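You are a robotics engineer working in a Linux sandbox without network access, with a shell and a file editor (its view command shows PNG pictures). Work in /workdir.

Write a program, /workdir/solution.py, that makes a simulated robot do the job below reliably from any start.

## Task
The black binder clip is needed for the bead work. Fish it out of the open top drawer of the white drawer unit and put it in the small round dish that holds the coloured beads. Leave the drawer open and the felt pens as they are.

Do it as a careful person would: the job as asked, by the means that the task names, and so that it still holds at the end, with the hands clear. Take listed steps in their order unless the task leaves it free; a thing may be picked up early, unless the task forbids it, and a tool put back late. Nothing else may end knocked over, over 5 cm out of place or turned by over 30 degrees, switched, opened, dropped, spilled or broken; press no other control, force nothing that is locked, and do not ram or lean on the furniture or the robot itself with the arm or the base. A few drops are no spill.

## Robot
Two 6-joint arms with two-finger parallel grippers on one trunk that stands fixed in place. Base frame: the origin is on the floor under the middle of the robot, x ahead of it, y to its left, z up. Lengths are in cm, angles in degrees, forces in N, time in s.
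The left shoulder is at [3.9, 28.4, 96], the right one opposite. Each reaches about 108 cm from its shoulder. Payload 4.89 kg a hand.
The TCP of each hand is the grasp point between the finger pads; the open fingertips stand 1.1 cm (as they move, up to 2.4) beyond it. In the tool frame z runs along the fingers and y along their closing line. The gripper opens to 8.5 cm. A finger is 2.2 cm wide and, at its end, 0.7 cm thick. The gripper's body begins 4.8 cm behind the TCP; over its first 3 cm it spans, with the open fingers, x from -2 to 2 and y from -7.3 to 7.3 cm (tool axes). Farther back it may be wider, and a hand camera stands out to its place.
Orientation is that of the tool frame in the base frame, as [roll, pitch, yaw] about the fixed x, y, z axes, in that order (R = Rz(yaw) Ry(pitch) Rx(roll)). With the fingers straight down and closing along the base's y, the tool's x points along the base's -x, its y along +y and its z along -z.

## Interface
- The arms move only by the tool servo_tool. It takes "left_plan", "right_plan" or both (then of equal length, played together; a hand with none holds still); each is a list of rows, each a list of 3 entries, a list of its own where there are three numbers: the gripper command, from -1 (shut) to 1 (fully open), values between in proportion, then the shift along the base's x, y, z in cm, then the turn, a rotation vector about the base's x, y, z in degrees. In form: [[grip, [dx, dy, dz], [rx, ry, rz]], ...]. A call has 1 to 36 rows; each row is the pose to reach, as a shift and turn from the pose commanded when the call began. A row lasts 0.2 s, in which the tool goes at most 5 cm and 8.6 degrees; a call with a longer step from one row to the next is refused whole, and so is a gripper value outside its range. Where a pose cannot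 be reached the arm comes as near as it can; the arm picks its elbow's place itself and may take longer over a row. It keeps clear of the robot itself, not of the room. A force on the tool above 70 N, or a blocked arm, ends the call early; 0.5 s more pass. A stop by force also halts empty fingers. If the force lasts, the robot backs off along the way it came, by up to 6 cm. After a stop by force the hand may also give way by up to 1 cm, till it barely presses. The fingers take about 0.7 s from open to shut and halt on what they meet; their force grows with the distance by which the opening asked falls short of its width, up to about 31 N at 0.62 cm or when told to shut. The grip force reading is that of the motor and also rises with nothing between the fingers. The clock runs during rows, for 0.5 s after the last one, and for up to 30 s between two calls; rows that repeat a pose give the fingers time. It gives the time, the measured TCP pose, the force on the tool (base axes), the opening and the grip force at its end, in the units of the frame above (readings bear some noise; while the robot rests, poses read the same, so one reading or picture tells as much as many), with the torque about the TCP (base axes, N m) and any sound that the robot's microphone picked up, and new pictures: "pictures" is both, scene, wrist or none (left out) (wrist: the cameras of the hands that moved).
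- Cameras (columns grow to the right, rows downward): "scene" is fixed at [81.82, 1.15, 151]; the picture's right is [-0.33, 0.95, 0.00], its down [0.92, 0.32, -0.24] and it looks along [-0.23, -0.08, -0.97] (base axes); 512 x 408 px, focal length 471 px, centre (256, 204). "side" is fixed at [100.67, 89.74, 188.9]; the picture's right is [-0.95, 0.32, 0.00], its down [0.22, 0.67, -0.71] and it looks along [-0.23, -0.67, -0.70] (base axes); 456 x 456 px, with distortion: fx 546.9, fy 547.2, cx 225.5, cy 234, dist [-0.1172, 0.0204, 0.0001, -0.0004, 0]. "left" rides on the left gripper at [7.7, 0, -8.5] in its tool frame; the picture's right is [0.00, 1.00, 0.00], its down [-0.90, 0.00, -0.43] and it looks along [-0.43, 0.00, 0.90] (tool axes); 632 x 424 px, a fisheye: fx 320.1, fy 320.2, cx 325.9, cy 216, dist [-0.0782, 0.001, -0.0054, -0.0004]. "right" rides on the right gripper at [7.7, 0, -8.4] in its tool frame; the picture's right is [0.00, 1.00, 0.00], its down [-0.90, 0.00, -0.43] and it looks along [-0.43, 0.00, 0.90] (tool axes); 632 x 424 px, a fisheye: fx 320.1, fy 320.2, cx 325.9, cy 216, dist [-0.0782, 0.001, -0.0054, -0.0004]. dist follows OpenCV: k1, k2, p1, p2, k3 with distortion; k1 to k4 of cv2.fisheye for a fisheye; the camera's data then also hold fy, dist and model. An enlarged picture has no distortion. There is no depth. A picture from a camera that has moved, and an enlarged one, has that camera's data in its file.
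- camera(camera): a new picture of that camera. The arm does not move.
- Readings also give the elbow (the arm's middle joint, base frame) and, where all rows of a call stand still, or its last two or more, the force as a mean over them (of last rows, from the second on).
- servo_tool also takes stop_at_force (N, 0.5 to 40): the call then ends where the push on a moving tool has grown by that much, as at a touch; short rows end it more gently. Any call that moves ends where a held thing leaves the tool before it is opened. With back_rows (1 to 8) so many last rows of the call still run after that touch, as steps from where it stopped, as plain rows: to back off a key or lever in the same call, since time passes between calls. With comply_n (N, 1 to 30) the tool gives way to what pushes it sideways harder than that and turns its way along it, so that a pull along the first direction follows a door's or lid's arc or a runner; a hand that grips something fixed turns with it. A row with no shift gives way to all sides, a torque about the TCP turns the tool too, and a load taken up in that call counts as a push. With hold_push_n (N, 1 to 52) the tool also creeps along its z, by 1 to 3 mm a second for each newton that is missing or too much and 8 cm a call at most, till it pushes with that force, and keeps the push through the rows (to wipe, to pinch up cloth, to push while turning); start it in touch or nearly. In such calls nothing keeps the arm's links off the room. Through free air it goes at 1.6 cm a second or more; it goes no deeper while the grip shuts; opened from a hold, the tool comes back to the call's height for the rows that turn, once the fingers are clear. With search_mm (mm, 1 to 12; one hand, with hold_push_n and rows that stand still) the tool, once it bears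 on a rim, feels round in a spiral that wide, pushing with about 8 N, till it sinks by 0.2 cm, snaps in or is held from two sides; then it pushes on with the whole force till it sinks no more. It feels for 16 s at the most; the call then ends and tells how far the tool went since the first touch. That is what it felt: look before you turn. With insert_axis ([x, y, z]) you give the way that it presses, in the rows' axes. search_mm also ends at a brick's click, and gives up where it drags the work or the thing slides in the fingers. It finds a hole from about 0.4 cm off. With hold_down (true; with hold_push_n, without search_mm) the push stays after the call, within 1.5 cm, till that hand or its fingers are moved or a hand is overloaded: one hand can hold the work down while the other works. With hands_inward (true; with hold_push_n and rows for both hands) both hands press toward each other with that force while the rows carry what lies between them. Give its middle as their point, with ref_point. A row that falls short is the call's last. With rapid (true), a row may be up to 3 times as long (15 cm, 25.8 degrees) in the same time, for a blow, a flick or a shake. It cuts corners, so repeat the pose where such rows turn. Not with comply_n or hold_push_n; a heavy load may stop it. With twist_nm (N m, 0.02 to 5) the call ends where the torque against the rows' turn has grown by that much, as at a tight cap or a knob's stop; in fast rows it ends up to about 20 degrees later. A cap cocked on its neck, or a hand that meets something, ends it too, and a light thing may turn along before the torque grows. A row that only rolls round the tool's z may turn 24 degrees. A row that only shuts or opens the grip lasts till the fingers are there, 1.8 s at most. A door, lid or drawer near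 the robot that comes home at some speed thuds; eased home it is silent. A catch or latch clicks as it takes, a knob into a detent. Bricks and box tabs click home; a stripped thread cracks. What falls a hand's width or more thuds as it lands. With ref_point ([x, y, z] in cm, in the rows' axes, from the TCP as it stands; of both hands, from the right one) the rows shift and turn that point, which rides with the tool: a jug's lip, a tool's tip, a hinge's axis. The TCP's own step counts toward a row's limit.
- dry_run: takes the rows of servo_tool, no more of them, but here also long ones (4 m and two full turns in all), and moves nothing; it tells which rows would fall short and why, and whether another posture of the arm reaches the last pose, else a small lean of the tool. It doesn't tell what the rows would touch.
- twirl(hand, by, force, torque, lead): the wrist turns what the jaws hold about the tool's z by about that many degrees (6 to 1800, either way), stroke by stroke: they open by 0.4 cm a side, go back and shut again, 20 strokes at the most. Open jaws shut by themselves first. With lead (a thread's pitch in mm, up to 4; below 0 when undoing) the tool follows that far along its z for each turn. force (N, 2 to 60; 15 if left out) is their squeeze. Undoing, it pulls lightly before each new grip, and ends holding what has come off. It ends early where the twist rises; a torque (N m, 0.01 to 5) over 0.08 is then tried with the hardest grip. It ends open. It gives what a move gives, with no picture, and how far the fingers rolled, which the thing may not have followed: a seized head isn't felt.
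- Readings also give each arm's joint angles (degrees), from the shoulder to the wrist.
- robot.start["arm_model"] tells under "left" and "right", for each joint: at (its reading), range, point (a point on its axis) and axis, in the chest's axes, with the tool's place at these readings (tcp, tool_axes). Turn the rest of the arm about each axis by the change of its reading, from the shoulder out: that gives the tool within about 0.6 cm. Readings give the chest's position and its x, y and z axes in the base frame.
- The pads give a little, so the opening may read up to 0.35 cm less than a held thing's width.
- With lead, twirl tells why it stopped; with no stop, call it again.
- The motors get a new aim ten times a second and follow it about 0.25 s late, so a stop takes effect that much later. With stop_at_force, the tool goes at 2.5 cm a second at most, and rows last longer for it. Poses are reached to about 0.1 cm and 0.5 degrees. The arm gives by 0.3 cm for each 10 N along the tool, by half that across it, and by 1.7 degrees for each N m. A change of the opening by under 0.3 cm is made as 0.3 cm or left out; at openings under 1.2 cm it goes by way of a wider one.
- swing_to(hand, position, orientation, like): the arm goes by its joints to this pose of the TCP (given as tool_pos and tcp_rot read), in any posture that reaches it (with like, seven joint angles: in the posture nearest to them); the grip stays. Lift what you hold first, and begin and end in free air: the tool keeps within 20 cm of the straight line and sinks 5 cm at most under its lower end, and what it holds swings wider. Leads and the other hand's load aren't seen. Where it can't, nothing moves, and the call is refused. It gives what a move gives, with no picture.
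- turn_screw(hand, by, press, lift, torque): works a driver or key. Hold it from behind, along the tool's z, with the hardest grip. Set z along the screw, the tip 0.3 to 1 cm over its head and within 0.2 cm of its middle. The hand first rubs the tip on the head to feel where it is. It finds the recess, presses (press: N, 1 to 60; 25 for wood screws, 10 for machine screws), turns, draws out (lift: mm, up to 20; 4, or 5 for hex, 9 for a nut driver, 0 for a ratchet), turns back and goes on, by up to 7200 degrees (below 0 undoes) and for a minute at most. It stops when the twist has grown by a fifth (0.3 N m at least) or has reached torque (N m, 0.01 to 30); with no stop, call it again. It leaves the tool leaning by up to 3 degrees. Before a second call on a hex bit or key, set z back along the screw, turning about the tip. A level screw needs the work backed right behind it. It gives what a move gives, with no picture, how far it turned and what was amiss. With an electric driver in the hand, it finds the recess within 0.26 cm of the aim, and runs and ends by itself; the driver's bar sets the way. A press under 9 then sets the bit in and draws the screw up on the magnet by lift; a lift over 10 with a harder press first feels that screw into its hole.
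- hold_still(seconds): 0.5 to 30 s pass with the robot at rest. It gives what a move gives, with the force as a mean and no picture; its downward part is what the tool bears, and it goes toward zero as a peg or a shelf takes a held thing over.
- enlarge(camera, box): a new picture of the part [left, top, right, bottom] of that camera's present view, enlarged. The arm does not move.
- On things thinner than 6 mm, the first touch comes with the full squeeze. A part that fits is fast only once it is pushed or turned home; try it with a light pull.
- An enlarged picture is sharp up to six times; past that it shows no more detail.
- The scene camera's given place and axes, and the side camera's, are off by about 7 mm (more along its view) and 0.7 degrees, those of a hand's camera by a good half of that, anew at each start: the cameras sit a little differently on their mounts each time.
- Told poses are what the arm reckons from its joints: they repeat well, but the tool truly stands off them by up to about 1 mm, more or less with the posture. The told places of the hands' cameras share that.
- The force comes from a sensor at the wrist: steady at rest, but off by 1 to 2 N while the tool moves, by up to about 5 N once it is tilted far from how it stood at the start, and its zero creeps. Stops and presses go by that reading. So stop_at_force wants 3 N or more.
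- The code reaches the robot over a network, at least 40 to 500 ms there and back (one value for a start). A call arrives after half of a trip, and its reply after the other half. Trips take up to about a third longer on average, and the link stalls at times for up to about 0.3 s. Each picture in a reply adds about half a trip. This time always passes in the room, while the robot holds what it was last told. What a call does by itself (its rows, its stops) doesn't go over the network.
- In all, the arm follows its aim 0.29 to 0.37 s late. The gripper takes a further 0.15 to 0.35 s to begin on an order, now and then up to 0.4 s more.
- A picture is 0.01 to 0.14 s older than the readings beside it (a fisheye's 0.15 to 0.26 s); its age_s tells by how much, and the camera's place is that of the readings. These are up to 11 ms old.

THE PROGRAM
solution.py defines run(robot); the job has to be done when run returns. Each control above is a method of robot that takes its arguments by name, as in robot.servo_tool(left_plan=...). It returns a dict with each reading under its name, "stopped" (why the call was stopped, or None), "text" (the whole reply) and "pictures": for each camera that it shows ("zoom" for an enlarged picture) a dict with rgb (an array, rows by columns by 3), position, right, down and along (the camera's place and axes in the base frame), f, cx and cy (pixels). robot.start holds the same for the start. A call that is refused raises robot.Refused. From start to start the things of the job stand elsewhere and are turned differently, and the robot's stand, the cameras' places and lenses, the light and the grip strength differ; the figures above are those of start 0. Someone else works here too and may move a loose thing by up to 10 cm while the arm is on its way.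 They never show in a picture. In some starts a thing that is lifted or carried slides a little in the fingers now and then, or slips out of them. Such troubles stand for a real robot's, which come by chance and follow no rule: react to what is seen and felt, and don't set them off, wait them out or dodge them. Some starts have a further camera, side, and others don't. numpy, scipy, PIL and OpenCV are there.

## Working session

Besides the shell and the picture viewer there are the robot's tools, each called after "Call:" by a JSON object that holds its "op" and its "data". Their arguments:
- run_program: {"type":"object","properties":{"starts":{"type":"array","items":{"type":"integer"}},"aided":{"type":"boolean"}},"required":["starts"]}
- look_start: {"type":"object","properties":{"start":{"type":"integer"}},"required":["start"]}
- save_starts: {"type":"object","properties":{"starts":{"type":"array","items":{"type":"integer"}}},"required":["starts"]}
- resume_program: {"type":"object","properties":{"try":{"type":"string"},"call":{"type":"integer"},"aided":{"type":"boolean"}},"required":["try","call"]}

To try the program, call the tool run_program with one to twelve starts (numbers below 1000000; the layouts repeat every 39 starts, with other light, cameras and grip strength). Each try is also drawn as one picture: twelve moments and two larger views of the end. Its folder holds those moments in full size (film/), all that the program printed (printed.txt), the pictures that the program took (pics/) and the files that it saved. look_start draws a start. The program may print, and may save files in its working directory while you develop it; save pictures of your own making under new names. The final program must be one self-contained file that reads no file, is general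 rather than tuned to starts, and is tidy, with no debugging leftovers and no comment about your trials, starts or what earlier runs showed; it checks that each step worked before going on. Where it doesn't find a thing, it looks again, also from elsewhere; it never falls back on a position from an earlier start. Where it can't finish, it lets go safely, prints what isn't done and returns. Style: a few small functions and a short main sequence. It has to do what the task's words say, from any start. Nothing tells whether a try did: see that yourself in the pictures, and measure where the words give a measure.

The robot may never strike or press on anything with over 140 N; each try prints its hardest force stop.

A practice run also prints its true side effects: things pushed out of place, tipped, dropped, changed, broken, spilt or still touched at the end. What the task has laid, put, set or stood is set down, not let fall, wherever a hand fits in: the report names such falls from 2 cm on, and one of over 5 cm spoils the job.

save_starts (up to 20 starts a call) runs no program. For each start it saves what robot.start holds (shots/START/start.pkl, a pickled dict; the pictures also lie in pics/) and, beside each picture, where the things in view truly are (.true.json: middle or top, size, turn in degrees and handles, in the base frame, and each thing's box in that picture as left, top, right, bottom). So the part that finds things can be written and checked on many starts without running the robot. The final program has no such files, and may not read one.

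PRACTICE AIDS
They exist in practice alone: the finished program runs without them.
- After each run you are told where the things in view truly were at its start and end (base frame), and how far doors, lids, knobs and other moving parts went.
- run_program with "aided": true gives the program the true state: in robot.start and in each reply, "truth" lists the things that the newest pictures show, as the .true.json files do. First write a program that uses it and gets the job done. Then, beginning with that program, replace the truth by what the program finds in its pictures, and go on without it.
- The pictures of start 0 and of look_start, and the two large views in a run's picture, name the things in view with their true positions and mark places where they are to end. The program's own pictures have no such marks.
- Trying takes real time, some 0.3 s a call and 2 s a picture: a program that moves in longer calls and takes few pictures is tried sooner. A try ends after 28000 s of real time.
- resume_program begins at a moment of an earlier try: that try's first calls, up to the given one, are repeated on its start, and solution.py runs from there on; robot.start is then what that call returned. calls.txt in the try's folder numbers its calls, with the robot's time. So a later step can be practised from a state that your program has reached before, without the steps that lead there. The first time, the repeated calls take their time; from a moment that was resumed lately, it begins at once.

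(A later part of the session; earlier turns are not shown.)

View /workdir/runs/031_start412/film.png

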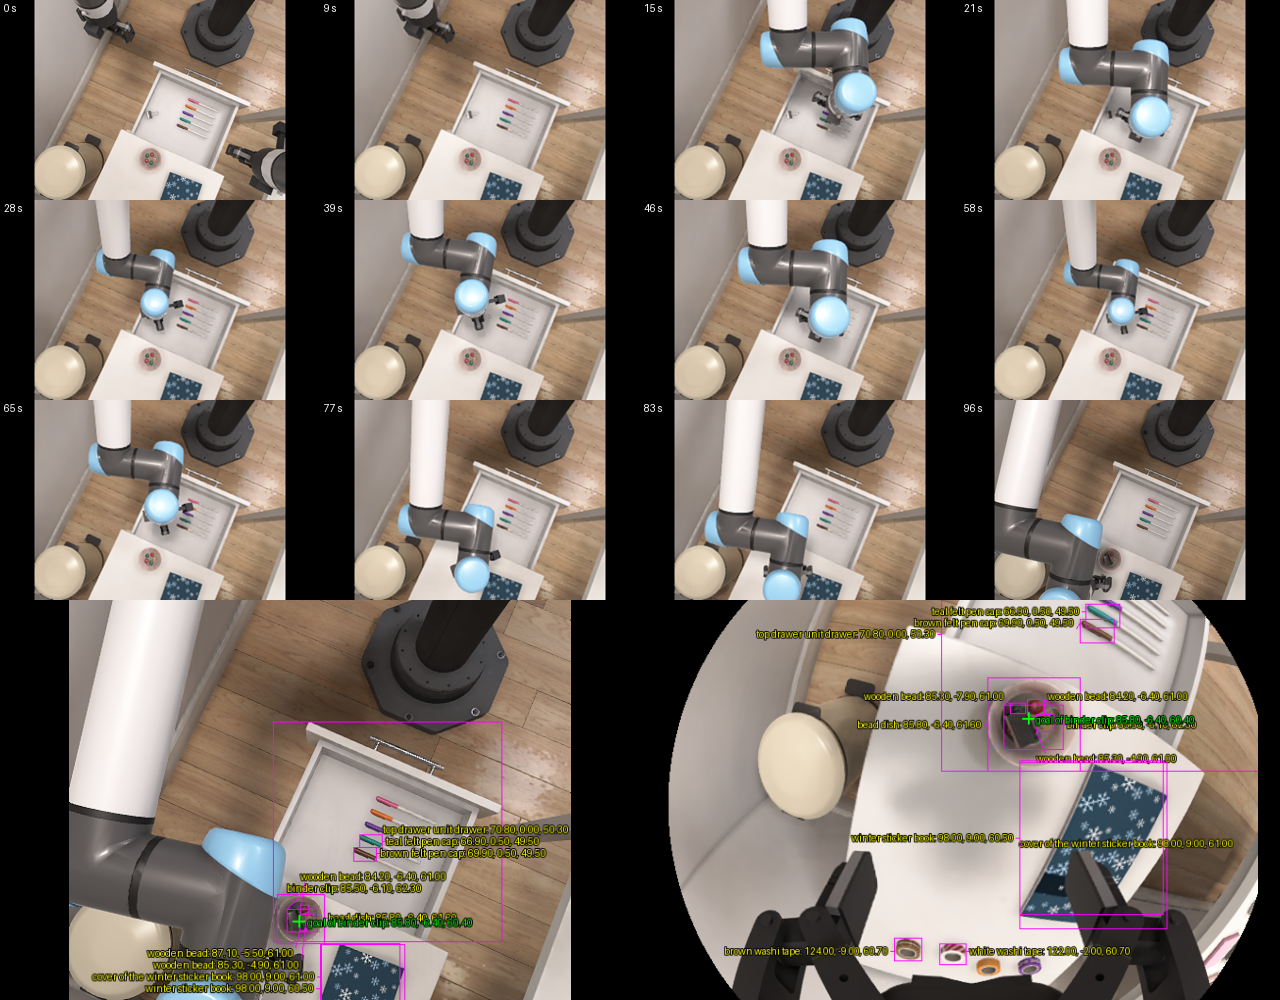

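Call:
{"op": "run_program", "data": {"starts": [414,415,416,417,418,419,420,421,422,423,424,425]}}

```text
start 414: the program ran to its end; ended at 84 s after 60 calls; force stops 0; side effects: none; picture: runs/032_start414/film.png
truly, at the start (base frame, cm): binder clip middle [57.5, -4.6, 49.9], turned -63.0 degrees; bead dish top [87.0, -4.6, 60.4], turned -115.0 degrees; pink felt pen middle [57.8, 10.3, 49.5], turned -168.0 degrees; orange felt pen middle [60.8, 10.3, 49.5], turned -168.0 degrees; pink felt pen cap middle [57.9, 5.5, 49.5], turned -170.0 degrees; purple felt pen middle [63.8, 10.3, 49.5], turned -168.0 degrees; orange felt pen cap middle [60.9, 5.5, 49.5], turned -170.0 degrees; teal felt pen middle [66.8, 10.3, 49.5], turned -168.0 degrees; purple felt pen cap middle [63.9, 5.5, 49.5], turned -170.0 degrees; teal felt pen cap middle [66.9, 5.5, 49.5], turned -170.0 degrees; brown felt pen middle [69.8, 10.3, 49.5], turned -168.0 degrees; wooden bead middle [86.4, -6.0, 61.0], turned -115.0 degrees; top drawer unit drawer middle [70.8, 5.0, 50.3], slid to 30.0 (shut 0.0, open 45.5); wooden bead middle [85.5, -4.4, 61.0], turned -115.0 degrees
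truly, at the end (base frame, cm): binder clip middle [86.7, -4.3, 62.3], turned 15.0 degrees; bead dish top [87.0, -4.6, 60.4], turned -115.0 degrees; wooden bead middle [88.1, -5.7, 61.0], turned -115.0 degrees; bead dish middle [87.0, -4.6, 61.6], turned -115.0 degrees; wooden bead middle [86.4, -6.1, 61.0], turned -115.0 degrees; wooden bead middle [88.3, -3.9, 61.0], turned -115.0 degrees; wooden bead middle [86.7, -3.1, 61.0], turned -115.0 degrees; wooden bead middle [85.5, -4.4, 61.0], turned -115.0 degrees; cover of the winter sticker book middle [98.0, 14.0, 61.0], turned to -0.0 degrees (shut 0.0, open 183.0); winter sticker book middle [98.0, 14.0, 60.5], turned -86.0 degrees; white washi tape middle [122.0, 3.0, 60.7], turned -50.0 degrees; brown washi tape middle [124.0, -4.0, 60.7], turned -31.0 degrees; top drawer unit drawer middle [70.8, 5.0, 50.3], slid to 30.0 (shut 0.0, open 45.5); brown felt pen cap middle [69.9, 5.5, 49.5], turned -170.0 degrees; orange washi tape middle [124.0, 10.0, 60.7], turned -43.0 degrees; teal felt pen cap middle [66.9, 5.5, 49.5], turned -170.0 degrees
truly, parts that move: top drawer unit drawer slides from 0 (shut) to 455 (open) mm: 300 at the start, 300 to 300 on the way, 300 at the end; cover of the winter sticker book turns from 0 (shut) to 183 (open) degrees: -0 at the start, -0 to -0 on the way, -0 at the end

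start 415: the program ran to its end; ended at 81 s after 53 calls; force stops 0; side effects: none; picture: runs/032_start415/film.png
truly, at the start (base frame, cm): binder clip middle [64.8, -8.4, 49.9], turned -133.0 degrees; bead dish top [92.6, -3.7, 60.4], turned 134.0 degrees; eraser middle [95.0, 44.0, 75.6], turned -60.0 degrees; purple felt pen middle [68.8, 10.3, 49.5], turned -168.0 degrees; orange felt pen middle [65.8, 10.3, 49.5], turned -168.0 degrees; wooden bead middle [91.2, -4.4, 61.0], turned 134.0 degrees; teal felt pen middle [71.8, 10.3, 49.5], turned -168.0 degrees; pink felt pen middle [62.8, 10.3, 49.5], turned -168.0 degrees; wooden bead middle [92.8, -5.3, 61.0], turned 134.0 degrees; brown felt pen middle [74.8, 10.3, 49.5], turned -168.0 degrees; bead dish middle [92.6, -3.7, 61.6], turned 134.0 degrees; sticky notes middle [106.0, 43.0, 75.5], turned -82.0 degrees; wooden bead middle [91.5, -2.6, 61.0], turned 134.0 degrees; wooden bead middle [94.1, -4.0, 61.0], turned 134.0 degrees; wooden bead middle [93.3, -2.4, 61.0], turned 134.0 degrees; purple felt pen cap middle [68.9, 5.5, 49.5], turned -170.0 degrees
truly, at the end (base frame, cm): binder clip middle [92.5, -4.1, 62.3], turned -130.0 degrees; bead dish top [92.6, -3.7, 60.4], turned 134.0 degrees; wooden bead middle [92.8, -5.3, 61.0], turned 134.0 degrees; wooden bead middle [94.1, -4.0, 61.0], turned 134.0 degrees; bead dish middle [92.6, -3.7, 61.6], turned 134.0 degrees; wooden bead middle [91.2, -4.4, 61.0], turned 135.0 degrees; wooden bead middle [93.3, -2.4, 61.0], turned 134.0 degrees; wooden bead middle [91.5, -2.6, 61.0], turned 134.0 degrees; cover of the winter sticker book middle [103.0, 14.0, 61.0], turned to -0.0 degrees (shut 0.0, open 183.0); winter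 sticker book middle [103.0, 14.0, 60.5], turned -86.0 degrees; top drawer unit drawer middle [75.8, 5.0, 50.3], slid to 30.0 (shut 0.0, open 45.5); white washi tape middle [127.0, 3.0, 60.7], turned -50.0 degrees; brown washi tape middle [129.0, -4.0, 60.7], turned -31.0 degrees; brown felt pen cap middle [74.9, 5.5, 49.5], turned -170.0 degrees; teal felt pen cap middle [71.9, 5.5, 49.5], turned -170.0 degrees; brown felt pen middle [74.8, 10.3, 49.5], turned -168.0 degrees
truly, parts that move: top drawer unit drawer slides from 0 (shut) to 455 (open) mm: 300 at the start, 300 to 300 on the way, 300 at the end; cover of the winter sticker book turns from 0 (shut) to 183 (open) degrees: -0 at the start, -0 to -0 on the way, -0 at the end

start 416: the program ran to its end; ended at 73 s after 60 calls; force stops 0; side effects: none; picture: runs/032_start416/film.png
truly, at the start (base frame, cm): binder clip middle [59.5, -2.3, 49.9], turned -59.0 degrees; bead dish top [84.6, -4.1, 60.4], turned 93.0 degrees; wooden bead middle [83.8, -5.4, 61.0], turned 93.0 degrees; brown felt pen middle [69.8, 10.3, 49.5], turned -168.0 degrees; teal felt pen middle [66.8, 10.3, 49.5], turned -168.0 degrees; sticky notes middle [101.0, 43.0, 75.5], turned -82.0 degrees; purple felt pen middle [63.8, 10.3, 49.5], turned -168.0 degrees; wooden bead middle [83.1, -3.7, 61.0], turned 93.0 degrees; wooden bead middle [85.6, -5.3, 61.0], turned 93.0 degrees; bead dish middle [84.6, -4.1, 61.6], turned 93.0 degrees; cover of the winter sticker book middle [98.0, 14.0, 61.0], turned to -0.0 degrees (shut 0.0, open 183.0); orange felt pen middle [60.8, 10.3, 49.5], turned -168.0 degrees; wooden bead middle [84.5, -2.6, 61.0], turned 93.0 degrees; winter sticker book middle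 [98.0, 14.0, 60.5], turned -86.0 degrees; pink felt pen middle [57.8, 10.3, 49.5], turned -168.0 degrees; top drawer unit drawer middle [70.8, 5.0, 50.3], slid to 30.0 (shut 0.0, open 45.5)
truly, at the end (base frame, cm): binder clip middle [84.8, -4.0, 62.3], turned -4.0 degrees; bead dish top [84.6, -4.1, 60.4], turned 93.0 degrees; wooden bead middle [85.6, -5.3, 61.0], turned 93.0 degrees; wooden bead middle [86.0, -3.6, 61.0], turned 93.0 degrees; bead dish middle [84.6, -4.1, 61.6], turned 93.0 degrees; wooden bead middle [83.8, -5.4, 61.0], turned 93.0 degrees; wooden bead middle [84.5, -2.6, 61.0], turned 93.0 degrees; wooden bead middle [83.1, -3.7, 61.0], turned 93.0 degrees; cover of the winter sticker book middle [98.0, 14.0, 61.0], turned to -0.0 degrees (shut 0.0, open 183.0); winter sticker book middle [98.0, 14.0, 60.5], turned -86.0 degrees; top drawer unit drawer middle [70.8, 5.0, 50.3], slid to 30.0 (shut 0.0, open 45.5); brown felt pen cap middle [69.9, 5.5, 49.5], turned -170.0 degrees; white washi tape middle [122.0, 3.0, 60.7], turned -50.0 degrees; brown washi tape middle [124.0, -4.0, 60.7], turned -31.0 degrees; teal felt pen cap middle [66.9, 5.5, 49.5], turned -170.0 degrees; brown felt pen middle [69.8, 10.3, 49.5], turned -168.0 degrees
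truly, parts that move: cover of the winter sticker book turns from 0 (shut) to 183 (open) degrees: -0 at the start, -0 to -0 on the way, -0 at the end; top drawer unit drawer slides from 0 (shut) to 455 (open) mm: 300 at the start, 300 to 300 on the way, 300 at the end

start 417: the program ran to its end; ended at 97 s after 68 calls; force stops 0; side effects: none; picture: runs/032_start417/film.png
truly, at the start (base frame, cm): binder clip middle [58.9, -3.5, 49.9], turned -147.0 degrees; bead dish top [83.7, -8.1, 60.4], turned -85.0 degrees; eraser middle [90.0, 44.0, 75.6], turned -60.0 degrees; wooden bead middle [82.3, -8.7, 61.0], turned -85.0 degrees; wooden bead middle [83.8, -9.7, 61.0], turned -85.0 degrees; bead dish middle [83.7, -8.1, 61.6], turned -85.0 degrees; wooden bead middle [82.7, -6.9, 61.0], turned -85.0 degrees; sticky notes middle [101.0, 43.0, 75.5], turned -82.0 degrees; wooden bead middle [85.2, -8.5, 61.0], turned -85.0 degrees; wooden bead middle [84.5, -6.8, 61.0], turned -85.0 degrees; teal felt pen middle [66.8, 10.3, 49.5], turned -168.0 degrees; purple felt pen middle [63.8, 10.3, 49.5], turned -168.0 degrees; brown felt pen middle [69.8, 10.3, 49.5], turned -168.0 degrees; orange felt pen middle [60.8, 10.3, 49.5], turned -168.0 degrees; pink felt pen middle [57.8, 10.3, 49.5], turned -168.0 degrees
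truly, at the end (base frame, cm): binder clip middle [83.9, -8.1, 62.3], turned -152.0 degrees; bead dish top [83.7, -8.1, 60.4], turned -85.0 degrees; wooden bead middle [85.2, -8.5, 61.0], turned -85.0 degrees; wooden bead middle [83.8, -9.7, 61.0], turned -85.0 degrees; bead dish middle [83.7, -8.1, 61.6], turned -85.0 degrees; wooden bead middle [84.5, -6.8, 61.0], turned -85.0 degrees; wooden bead middle [82.3, -8.7, 61.0], turned -85.0 degrees; wooden bead middle [82.7, -7.0, 61.0], turned -85.0 degrees; cover of the winter sticker book middle [98.0, 14.0, 61.0], turned to -0.0 degrees (shut 0.0, open 183.0); winter sticker book middle [98.0, 14.0, 60.5], turned -86.0 degrees; brown washi tape middle [124.0, -4.0, 60.7], turned -31.0 degrees; white washi tape middle [122.0, 3.0, 60.7], turned -50.0 degrees; top drawer unit drawer middle [70.8, 5.0, 50.3], slid to 30.0 (shut 0.0, open 45.5); brown felt pen cap middle [69.9, 5.5, 49.5], turned -170.0 degrees; orange washi tape middle [124.0, 10.0, 60.7], turned -43.0 degrees; teal felt pen cap middle [66.9, 5.5, 49.5], turned -170.0 degrees
truly, parts that move: top drawer unit drawer slides from 0 (shut) to 455 (open) mm: 300 at the start, 300 to 300 on the way, 300 at the end; cover of the winter sticker book turns from 0 (shut) to 183 (open) degrees: -0 at the start, -0 to -0 on the way, -0 at the end
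Setback: the clip is no longer where it was seen.

start 418: the program ran to its end; ended at 100 s after 80 calls; force stops 0; side effects: none; picture: runs/032_start418/film.png
truly, at the start (base frame, cm): binder clip middle [74.8, -4.2, 49.9], turned 13.0 degrees; bead dish top [94.3, -4.9, 60.4], turned 0.0 degrees; pink felt pen middle [62.8, 10.3, 49.5], turned -168.0 degrees; orange felt pen middle [65.8, 10.3, 49.5], turned -168.0 degrees; purple felt pen middle [68.8, 10.3, 49.5], turned -168.0 degrees; teal felt pen middle [71.8, 10.3, 49.5], turned -168.0 degrees; pink felt pen cap middle [62.9, 5.5, 49.5], turned -170.0 degrees; orange felt pen cap middle [65.9, 5.5, 49.5], turned -170.0 degrees
truly, at the end (base frame, cm): binder clip middle [93.8, -7.0, 62.1], turned -14.0 degrees; bead dish top [94.3, -4.9, 60.4], turned 0.0 degrees; wooden bead middle [94.6, -7.0, 61.0], turned 7.0 degrees; bead dish middle [94.3, -4.9, 61.6], turned 0.0 degrees; wooden bead middle [96.2, -3.9, 61.0], turned -6.0 degrees; wooden bead middle [93.1, -6.7, 61.0], turned -6.0 degrees; wooden bead middle [94.8, -3.4, 61.0], turned 0.0 degrees; wooden bead middle [93.2, -3.6, 61.0], turned -3.0 degrees; cover of the winter sticker book middle [103.0, 14.0, 61.0], turned to -0.0 degrees (shut 0.0, open 183.0); winter sticker book middle [103.0, 14.0, 60.5], turned -86.0 degrees; brown washi tape middle [129.0, -4.0, 60.7], turned -31.0 degrees; white washi tape middle [127.0, 3.0, 60.7], turned -50.0 degrees; orange washi tape middle [129.0, 10.0, 60.7], turned -43.0 degrees; top drawer unit drawer middle [75.8, 5.0, 50.3], slid to 30.0 (shut 0.0, open 45.5); brown felt pen cap middle [74.9, 5.5, 49.5], turned -170.0 degrees; purple washi tape middle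 [127.0, 17.0, 60.7], turned -87.0 degrees
truly, parts that move: top drawer unit drawer slides from 0 (shut) to 455 (open) mm: 300 at the start, 300 to 300 on the way, 300 at the end; cover of the winter sticker book turns from 0 (shut) to 183 (open) degrees: -0 at the start, -0 to -0 on the way, -0 at the end
Setback: stopped in row 8 (right hand): the held thing left the tool; the commanded pose is now the measured one.

start 419: the program ran to its end; ended at 82 s after 60 calls; force stops 0; side effects: none; picture: runs/032_start419/film.png
truly, at the start (base frame, cm): binder clip middle [63.3, -3.6, 49.9], turned 50.0 degrees; bead dish top [82.3, 0.6, 60.4], turned 8.0 degrees; eraser middle [85.0, 44.0, 75.6], turned -60.0 degrees; wooden bead middle [80.9, 1.3, 61.0], turned 8.0 degrees; purple felt pen middle [58.8, 10.3, 49.5], turned -168.0 degrees; orange felt pen middle [55.8, 10.3, 49.5], turned -168.0 degrees; teal felt pen middle [61.8, 10.3, 49.5], turned -168.0 degrees; wooden bead middle [82.6, 2.1, 61.0], turned 8.0 degrees; pink felt pen middle [52.8, 10.3, 49.5], turned -168.0 degrees; wooden bead middle [81.2, -0.5, 61.0], turned 8.0 degrees; brown felt pen middle [64.8, 10.3, 49.5], turned -168.0 degrees; bead dish middle [82.3, 0.6, 61.6], turned 8.0 degrees; wooden bead middle [83.8, 0.8, 61.0], turned 8.0 degrees; top drawer unit drawer middle [65.8, 5.0, 50.3], slid to 30.0 (shut 0.0, open 45.5); purple felt pen cap middle [58.9, 5.5, 49.5], turned -170.0 degrees; orange felt pen cap middle [55.9, 5.5, 49.5], turned -170.0 degrees
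truly, at the end (base frame, cm): binder clip middle [82.0, 1.0, 62.3], turned 39.0 degrees; bead dish top [82.3, 0.6, 60.4], turned 8.0 degrees; wooden bead middle [83.0, -0.8, 61.0], turned 8.0 degrees; wooden bead middle [83.8, 0.8, 61.0], turned 8.0 degrees; bead dish middle [82.3, 0.6, 61.6], turned 8.0 degrees; wooden bead middle [81.2, -0.5, 61.0], turned 8.0 degrees; wooden bead middle [82.6, 2.1, 61.0], turned 8.0 degrees; wooden bead middle [80.9, 1.3, 61.0], turned 8.0 degrees; cover of the winter sticker book middle [93.0, 14.0, 61.0], turned to -0.0 degrees (shut 0.0, open 183.0); winter sticker book middle [93.0, 14.0, 60.5], turned -86.0 degrees; white washi tape middle [117.0, 3.0, 60.7], turned -50.0 degrees; brown washi tape middle [119.0, -4.0, 60.7], turned -31.0 degrees; top drawer unit drawer middle [65.8, 5.0, 50.3], slid to 30.0 (shut 0.0, open 45.5); brown felt pen cap middle [64.9, 5.5, 49.5], turned -170.0 degrees; orange washi tape middle [119.0, 10.0, 60.7], turned -43.0 degrees; purple washi tape middle [117.0, 17.0, 60.7], turned -87.0 degrees
truly, parts that move: top drawer unit drawer slides from 0 (shut) to 455 (open) mm: 300 at the start, 300 to 300 on the way, 300 at the end; cover of the winter sticker book turns from 0 (shut) to 183 (open) degrees: -0 at the start, -0 to -0 on the way, -0 at the end

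start 420: the program ran to its end; ended at 74 s after 54 calls; force stops 0; side effects: none; picture: runs/032_start420/film.png
truly, at the start (base frame, cm): binder clip middle [77.3, 8.0, 49.9], turned -124.0 degrees; bead dish top [88.8, -1.9, 60.4], turned 28.0 degrees; wooden bead middle [88.1, -3.3, 61.0], turned 28.0 degrees; wooden bead middle [87.3, -1.7, 61.0], turned 28.0 degrees; wooden bead middle [89.9, -3.0, 61.0], turned 28.0 degrees; bead dish middle [88.8, -1.9, 61.6], turned 28.0 degrees; eraser middle [90.0, 44.0, 75.6], turned -60.0 degrees; wooden bead middle [88.5, -0.4, 61.0], turned 28.0 degrees; wooden bead middle [90.2, -1.2, 61.0], turned 28.0 degrees
truly, at the end (base frame, cm): binder clip middle [89.0, -2.0, 62.3], turned -124.0 degrees; bead dish top [88.8, -1.9, 60.4], turned 28.0 degrees; wooden bead middle [89.9, -3.0, 61.0], turned 28.0 degrees; bead dish middle [88.8, -1.9, 61.6], turned 28.0 degrees; wooden bead middle [88.1, -3.3, 61.0], turned 28.0 degrees; wooden bead middle [90.2, -1.2, 61.0], turned 28.0 degrees; wooden bead middle [87.3, -1.7, 61.0], turned 28.0 degrees; wooden bead middle [88.5, -0.4, 61.0], turned 28.0 degrees; cover of the winter sticker book middle [98.0, 14.0, 61.0], turned to -0.0 degrees (shut 0.0, open 183.0); winter sticker book middle [98.0, 14.0, 60.5], turned -86.0 degrees; white washi tape middle [122.0, 3.0, 60.7], turned -50.0 degrees; brown washi tape middle [124.0, -4.0, 60.7], turned -31.0 degrees; top drawer unit drawer middle [70.8, 5.0, 50.3], slid to 30.0 (shut 0.0, open 45.5); brown felt pen cap middle [69.9, 5.5, 49.5], turned -170.0 degrees; orange washi tape middle [124.0, 10.0, 60.7], turned -43.0 degrees; teal felt pen cap middle [66.9, 5.5, 49.5], turned -170.0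 degrees
truly, parts that move: top drawer unit drawer slides from 0 (shut) to 455 (open) mm: 300 at the start, 300 to 300 on the way, 300 at the end; cover of the winter sticker book turns from 0 (shut) to 183 (open) degrees: -0 at the start, -0 to -0 on the way, -0 at the end

start 421: the program ran to its end; ended at 82 s after 55 calls; force stops 0; side effects: none; picture: runs/032_start421/film.png
truly, at the start (base frame, cm): binder clip middle [61.6, -1.5, 49.9], turned 104.0 degrees; bead dish top [72.7, -11.5, 60.4], turned -48.0 degrees; eraser middle [75.0, 39.0, 75.6], turned -60.0 degrees; wooden bead middle [71.9, -12.9, 61.0], turned -48.0 degrees; wooden bead middle [71.2, -11.2, 61.0], turned -48.0 degrees; bead dish middle [72.7, -11.5, 61.6], turned -48.0 degrees; wooden bead middle [73.7, -12.7, 61.0], turned -48.0 degrees; wooden bead middle [72.5, -10.0, 61.0], turned -48.0 degrees; wooden bead middle [74.1, -10.9, 61.0], turned -48.0 degrees; cover of the winter sticker book middle [83.0, 9.0, 61.0], turned to -0.0 degrees (shut 0.0, open 183.0); winter sticker book middle [83.0, 9.0, 60.5], turned -86.0 degrees; sticky notes middle [86.0, 38.0, 75.5], turned -82.0 degrees; brown felt pen middle [54.8, 5.3, 49.5], turned -168.0 degrees; teal felt pen middle [51.8, 5.3, 49.5], turned -168.0 degrees; top drawer unit drawer middle [55.8, 0.0, 50.3], slid to 30.0 (shut 0.0, open 45.5); purple felt pen middle [48.8, 5.3, 49.5], turned -168.0 degrees
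truly, at the end (base frame, cm): binder clip middle [72.8, -11.4, 62.3], turned 152.0 degrees; bead dish top [72.7, -11.5, 60.4], turned -48.0 degrees; wooden bead middle [73.7, -12.7, 61.0], turned -48.0 degrees; wooden bead middle [74.1, -10.9, 61.1], turned -48.0 degrees; bead dish middle [72.7, -11.5, 61.6], turned -48.0 degrees; wooden bead middle [72.0, -12.9, 61.0], turned -47.0 degrees; wooden bead middle [72.5, -10.0, 61.0], turned -48.0 degrees; wooden bead middle [71.2, -11.2, 61.0], turned -48.0 degrees; cover of the winter sticker book middle [83.0, 9.0, 61.0], turned to -0.0 degrees (shut 0.0, open 183.0); winter sticker book middle [83.0, 9.0, 60.5], turned -86.0 degrees; brown washi tape middle [109.0, -9.0, 60.7], turned -31.0 degrees; white washi tape middle [107.0, -2.0, 60.7], turned -50.0 degrees; orange washi tape middle [109.0, 5.0, 60.7], turned -43.0 degrees; purple washi tape middle [107.0, 12.0, 60.7], turned -87.0 degrees; top drawer unit drawer middle [55.8, 0.0, 50.3], slid to 30.0 (shut 0.0, open 45.5); brown felt pen cap middle [54.9, 0.5, 49.5], turned -170.0 degrees
truly, parts that move: cover of the winter sticker book turns from 0 (shut) to 183 (open) degrees: -0 at the start, -0 to -0 on the way, -0 at the end; top drawer unit drawer slides from 0 (shut) to 455 (open) mm: 300 at the start, 300 to 300 on the way, 300 at the end

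start 422: the program ran to its end; ended at 68 s after 60 calls; force stops 0; side effects: none; picture: runs/032_start422/film.png
truly, at the start (base frame, cm): binder clip middle [68.6, -2.2, 49.9], turned 102.0 degrees; bead dish top [84.7, -9.2, 60.4], turned 176.0 degrees; eraser middle [90.0, 44.0, 75.6], turned -60.0 degrees; sticky notes middle [101.0, 43.0, 75.5], turned -82.0 degrees; cover of the winter sticker book middle [98.0, 14.0, 61.0], turned to -0.0 degrees (shut 0.0, open 183.0); winter sticker book middle [98.0, 14.0, 60.5], turned -86.0 degrees; brown felt pen middle [69.8, 10.3, 49.5], turned -168.0 degrees; teal felt pen middle [66.8, 10.3, 49.5], turned -168.0 degrees; purple felt pen middle [63.8, 10.3, 49.5], turned -168.0 degrees; top drawer unit drawer middle [70.8, 5.0, 50.3], slid to 30.0 (shut 0.0, open 45.5); orange felt pen middle [60.8, 10.3, 49.5], turned -168.0 degrees; brown felt pen cap middle [69.9, 5.5, 49.5], turned -170.0 degrees; pink felt pen middle [57.8, 10.3, 49.5], turned -168.0 degrees; teal felt pen cap middle [66.9, 5.5, 49.5], turned -170.0 degrees; wooden bead middle [84.3, -7.7, 61.0], turned 176.0 degrees; purple felt pen cap middle [63.9, 5.5, 49.5], turned -170.0 degrees
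truly, at the end (base frame, cm): binder clip middle [84.4, -9.2, 62.3], turned 146.0 degrees; bead dish top [84.7, -9.2, 60.4], turned 176.0 degrees; wooden bead middle [85.9, -10.2, 61.0], turned 176.0 degrees; wooden bead middle [86.0, -8.4, 61.0], turned 176.0 degrees; bead dish middle [84.7, -9.2, 61.6], turned 176.0 degrees; wooden bead middle [84.1, -10.6, 61.0], turned 176.0 degrees; wooden bead middle [84.3, -7.7, 61.0], turned 176.0 degrees; wooden bead middle [83.2, -9.1, 61.0], turned 176.0 degrees; cover of the winter sticker book middle [98.0, 14.0, 61.0], turned to -0.0 degrees (shut 0.0, open 183.0); winter sticker book middle [98.0, 14.0, 60.5], turned -86.0 degrees; brown washi tape middle [124.0, -4.0, 60.7], turned -31.0 degrees; white washi tape middle [122.0, 3.0, 60.7], turned -50.0 degrees; top drawer unit drawer middle [70.8, 5.0, 50.3], slid to 30.0 (shut 0.0, open 45.5); brown felt pen cap middle [69.9, 5.5, 49.5], turned -170.0 degrees; orange washi tape middle [124.0, 10.0, 60.7], turned -43.0 degrees; scrap of backing paper middle [76.0, 72.0, 75.1], its own corners [[74.4, 74.5, 75.2], [73.1, 72.7, 75.2], [77.6, 69.5, 75.3], [78.9, 71.3, 75.3]], 100% lying open
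truly, parts that move: cover of the winter sticker book turns from 0 (shut) to 183 (open) degrees: -0 at the start, -0 to -0 on the way, -0 at the end; top drawer unit drawer slides from 0 (shut) to 455 (open) mm: 300 at the start, 300 to 300 on the way, 300 at the end

start 423: the program ran to its end; ended at 82 s after 55 calls; force stops 0; side effects: none; picture: runs/032_start423/film.png
truly, at the start (base frame, cm): binder clip middle [83.7, -1.0, 49.9], turned -43.0 degrees; bead dish top [93.6, -5.1, 60.4], turned -76.0 degrees; pink felt pen middle [62.8, 10.3, 49.5], turned -168.0 degrees; orange felt pen middle [65.8, 10.3, 49.5], turned -168.0 degrees; purple felt pen middle [68.8, 10.3, 49.5], turned -168.0 degrees; teal felt pen middle [71.8, 10.3, 49.5], turned -168.0 degrees; pink felt pen cap middle [62.9, 5.5, 49.5], turned -170.0 degrees; eraser middle [95.0, 44.0, 75.6], turned -60.0 degrees; orange felt pen cap middle [65.9, 5.5, 49.5], turned -170.0 degrees; brown felt pen middle [74.8, 10.3, 49.5], turned -168.0 degrees; purple felt pen cap middle [68.9, 5.5, 49.5], turned -170.0 degrees
truly, at the end (base frame, cm): binder clip middle [93.6, -5.1, 62.3], turned -57.0 degrees; bead dish top [93.7, -5.1, 60.4], turned -77.0 degrees; wooden bead middle [94.0, -6.6, 61.0], turned -77.0 degrees; wooden bead middle [95.2, -5.2, 61.0], turned -77.0 degrees; bead dish middle [93.7, -5.1, 61.6], turned -77.0 degrees; wooden bead middle [92.4, -5.9, 61.0], turned -77.0 degrees; wooden bead middle [94.3, -3.6, 61.0], turned -77.0 degrees; wooden bead middle [92.5, -4.0, 61.0], turned -77.0 degrees; cover of the winter sticker book middle [103.0, 14.0, 61.0], turned to -0.0 degrees (shut 0.0, open 183.0); winter sticker book middle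 [103.0, 14.0, 60.5], turned -86.0 degrees; brown washi tape middle [129.0, -4.0, 60.7], turned -31.0 degrees; white washi tape middle [127.0, 3.0, 60.7], turned -50.0 degrees; top drawer unit drawer middle [75.8, 5.0, 50.3], slid to 30.0 (shut 0.0, open 45.5); brown felt pen cap middle [74.9, 5.5, 49.5], turned -170.0 degrees; teal felt pen cap middle [71.9, 5.5, 49.5], turned -170.0 degrees; orange washi tape middle [129.0, 10.0, 60.7], turned -43.0 degrees
truly, parts that move: top drawer unit drawer slides from 0 (shut) to 455 (open) mm: 300 at the start, 300 to 300 on the way, 300 at the end; cover of the winter sticker book turns from 0 (shut) to 183 (open) degrees: -0 at the start, -0 to -0 on the way, -0 at the end

start 424: the program ran to its end; ended at 215 s after 121 calls; force stops 0; side effects: none; picture: runs/032_start424/film.png
truly, at the start (base frame, cm): binder clip middle [71.2, -8.0, 49.9], turned 117.0 degrees; bead dish top [88.4, 0.3, 60.4], turned 93.0 degrees; eraser middle [90.0, 44.0, 75.6], turned -60.0 degrees; sticky notes middle [101.0, 43.0, 75.5], turned -82.0 degrees; planner cover middle [95.0, 58.4, 76.6], turned to -0.0 degrees (shut 0.0, open 178.0); disc-bound planner middle [95.0, 59.3, 76.0], turned -90.0 degrees; wooden bead middle [87.5, -1.0, 61.0], turned 93.0 degrees
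truly, at the end (base frame, cm): binder clip middle [88.5, 0.1, 61.7], turned -127.0 degrees; bead dish top [88.4, 0.3, 60.4], turned 93.0 degrees; wooden bead middle [87.5, -1.0, 61.0], turned 93.0 degrees; wooden bead middle [86.9, 0.7, 61.0], turned 93.0 degrees; bead dish middle [88.4, 0.3, 61.6], turned 93.0 degrees; wooden bead middle [89.3, -0.9, 61.0], turned 95.0 degrees; wooden bead middle [88.3, 1.8, 61.0], turned 93.0 degrees; wooden bead middle [89.8, 0.9, 61.0], turned 93.0 degrees; top drawer unit drawer middle [70.7, 5.0, 50.3], slid to 30.02 (shut 0.0, open 45.5); brown felt pen cap middle [69.9, 5.5, 49.5], turned -170.0 degrees; teal felt pen cap middle [66.9, 5.5, 49.5], turned -170.0 degrees; purple felt pen cap middle [63.9, 5.5, 49.5], turned -170.0 degrees; orange felt pen cap middle [60.9, 5.5, 49.5], turned -170.0 degrees; pink felt pen cap middle [57.9, 5.5, 49.5], turned -170.0 degrees; brown felt pen middle [69.8, 10.3, 49.5], turned -168.0 degrees; teal felt pen middle [66.8, 10.3, 49.5], turned -168.0 degrees
truly, parts that move: planner cover turns from 0 (shut) to 178 (open) degrees: -0 at the start, -0 to -0 on the way, -0 at the end; top drawer unit drawer slides from 0 (shut) to 455 (open) mm: 300 at the start, 300 to 419.7 on the way, 300.2 at the end; cover of the winter sticker book turns from 0 (shut) to 183 (open) degrees: -0 at the start, -0 to -0 on the way, -0 at the end; middle drawer unit drawer slides from 0 (shut) to 455 (open) mm: 0 at the start, 0 to 0 on the way, 0 at the end
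Setback: the fingers did not get hold of the clip.
Setback: stopped in row 7 (right hand): the held thing left the tool; the commanded pose is now the measured one.

start 425: the program ran to its end; ended at 86 s after 54 calls; force stops 0; side effects: none; picture: runs/032_start425/film.png
truly, at the start (base frame, cm): binder clip middle [69.1, -6.1, 49.9], turned -153.0 degrees; bead dish top [89.2, -2.3, 60.4], turned 111.0 degrees; eraser middle [90.0, 44.0, 75.6], turned -60.0 degrees; purple felt pen middle [63.8, 10.3, 49.5], turned -168.0 degrees; orange felt pen middle [60.8, 10.3, 49.5], turned -168.0 degrees; teal felt pen middle [66.8, 10.3, 49.5], turned -168.0 degrees; pink felt pen middle [57.8, 10.3, 49.5], turned -168.0 degrees; brown felt pen middle [69.8, 10.3, 49.5], turned -168.0 degrees; purple felt pen cap middle [63.9, 5.5, 49.5], turned -170.0 degrees; orange felt pen cap middle [60.9, 5.5, 49.5], turned -170.0 degrees; top drawer unit drawer middle [70.8, 5.0, 50.3], slid to 30.0 (shut 0.0, open 45.5); teal felt pen cap middle [66.9, 5.5, 49.5], turned -170.0 degrees; pink felt pen cap middle [57.9, 5.5, 49.5], turned -170.0 degrees; brown felt pen cap middle [69.9, 5.5, 49.5], turned -170.0 degrees; wooden bead middle [88.6, -0.9, 61.0], turned 111.0 degrees; wooden bead middle [87.7, -2.4, 61.0], turned 111.0 degrees
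truly, at the end (base frame, cm): binder clip middle [89.0, -2.8, 62.3], turned -164.0 degrees; bead dish top [89.2, -2.3, 60.4], turned 111.0 degrees; wooden bead middle [90.5, -3.2, 61.0], turned 111.0 degrees; wooden bead middle [88.8, -3.8, 61.0], turned 111.0 degrees; bead dish middle [89.2, -2.3, 61.6], turned 111.0 degrees; wooden bead middle [90.4, -1.3, 61.0], turned 111.0 degrees; wooden bead middle [87.7, -2.4, 61.0], turned 111.0 degrees; wooden bead middle [88.6, -0.9, 61.0], turned 111.0 degrees; cover of the winter sticker book middle [98.0, 14.0, 61.0], turned to -0.0 degrees (shut 0.0, open 183.0); winter sticker book middle [98.0, 14.0, 60.5], turned -86.0 degrees; white washi tape middle [122.0, 3.0, 60.7], turned -50.0 degrees; brown washi tape middle [124.0, -4.0, 60.7], turned -31.0 degrees; top drawer unit drawer middle [70.8, 5.0, 50.3], slid to 30.0 (shut 0.0, open 45.5); brown felt pen cap middle [69.9, 5.5, 49.5], turned -170.0 degrees; orange washi tape middle [124.0, 10.0, 60.7], turned -43.0 degrees; teal felt pen cap middle [66.9, 5.5, 49.5], turned -170.0 degrees
truly, parts that move: top drawer unit drawer slides from 0 (shut) to 455 (open) mm: 300 at the start, 300 to 300 on the way, 300 at the end; cover of the winter sticker book turns from 0 (shut) to 183 (open) degrees: -0 at the start, -0 to -0 on the way, -0 at the end
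```

```bash
cd /workdir; ls runs/032_start418/pics | tail -6; ls runs/032_start424/pics | tail -8; cat runs/032_start418/printed.txt; python - <<'EOF'
import glob,cv2,numpy as np,os
ims=[]
for s in (418,424):
    z=sorted(glob.glob(f'runs/032_start{s}/pics/*zoom*.png'))[-2:]
    ims+=[cv2.resize(cv2.imread(f),(450,450)) for f in z]
if os.path.exists('m.png'): os.remove('m.png')
cv2.imwrite('m.png',np.hstack(ims))
EOF
```

```text
089_zoom.json
089_zoom.png
092_right.json
092_right.png
093_zoom.json
093_zoom.png
125_right.json
125_right.png
126_zoom.json
126_zoom.png
129_right.json
129_right.png
130_zoom.json
130_zoom.png
Setback: stopped in row 8 (right hand): the held thing left the tool; the commanded pose is now the measured one.
```

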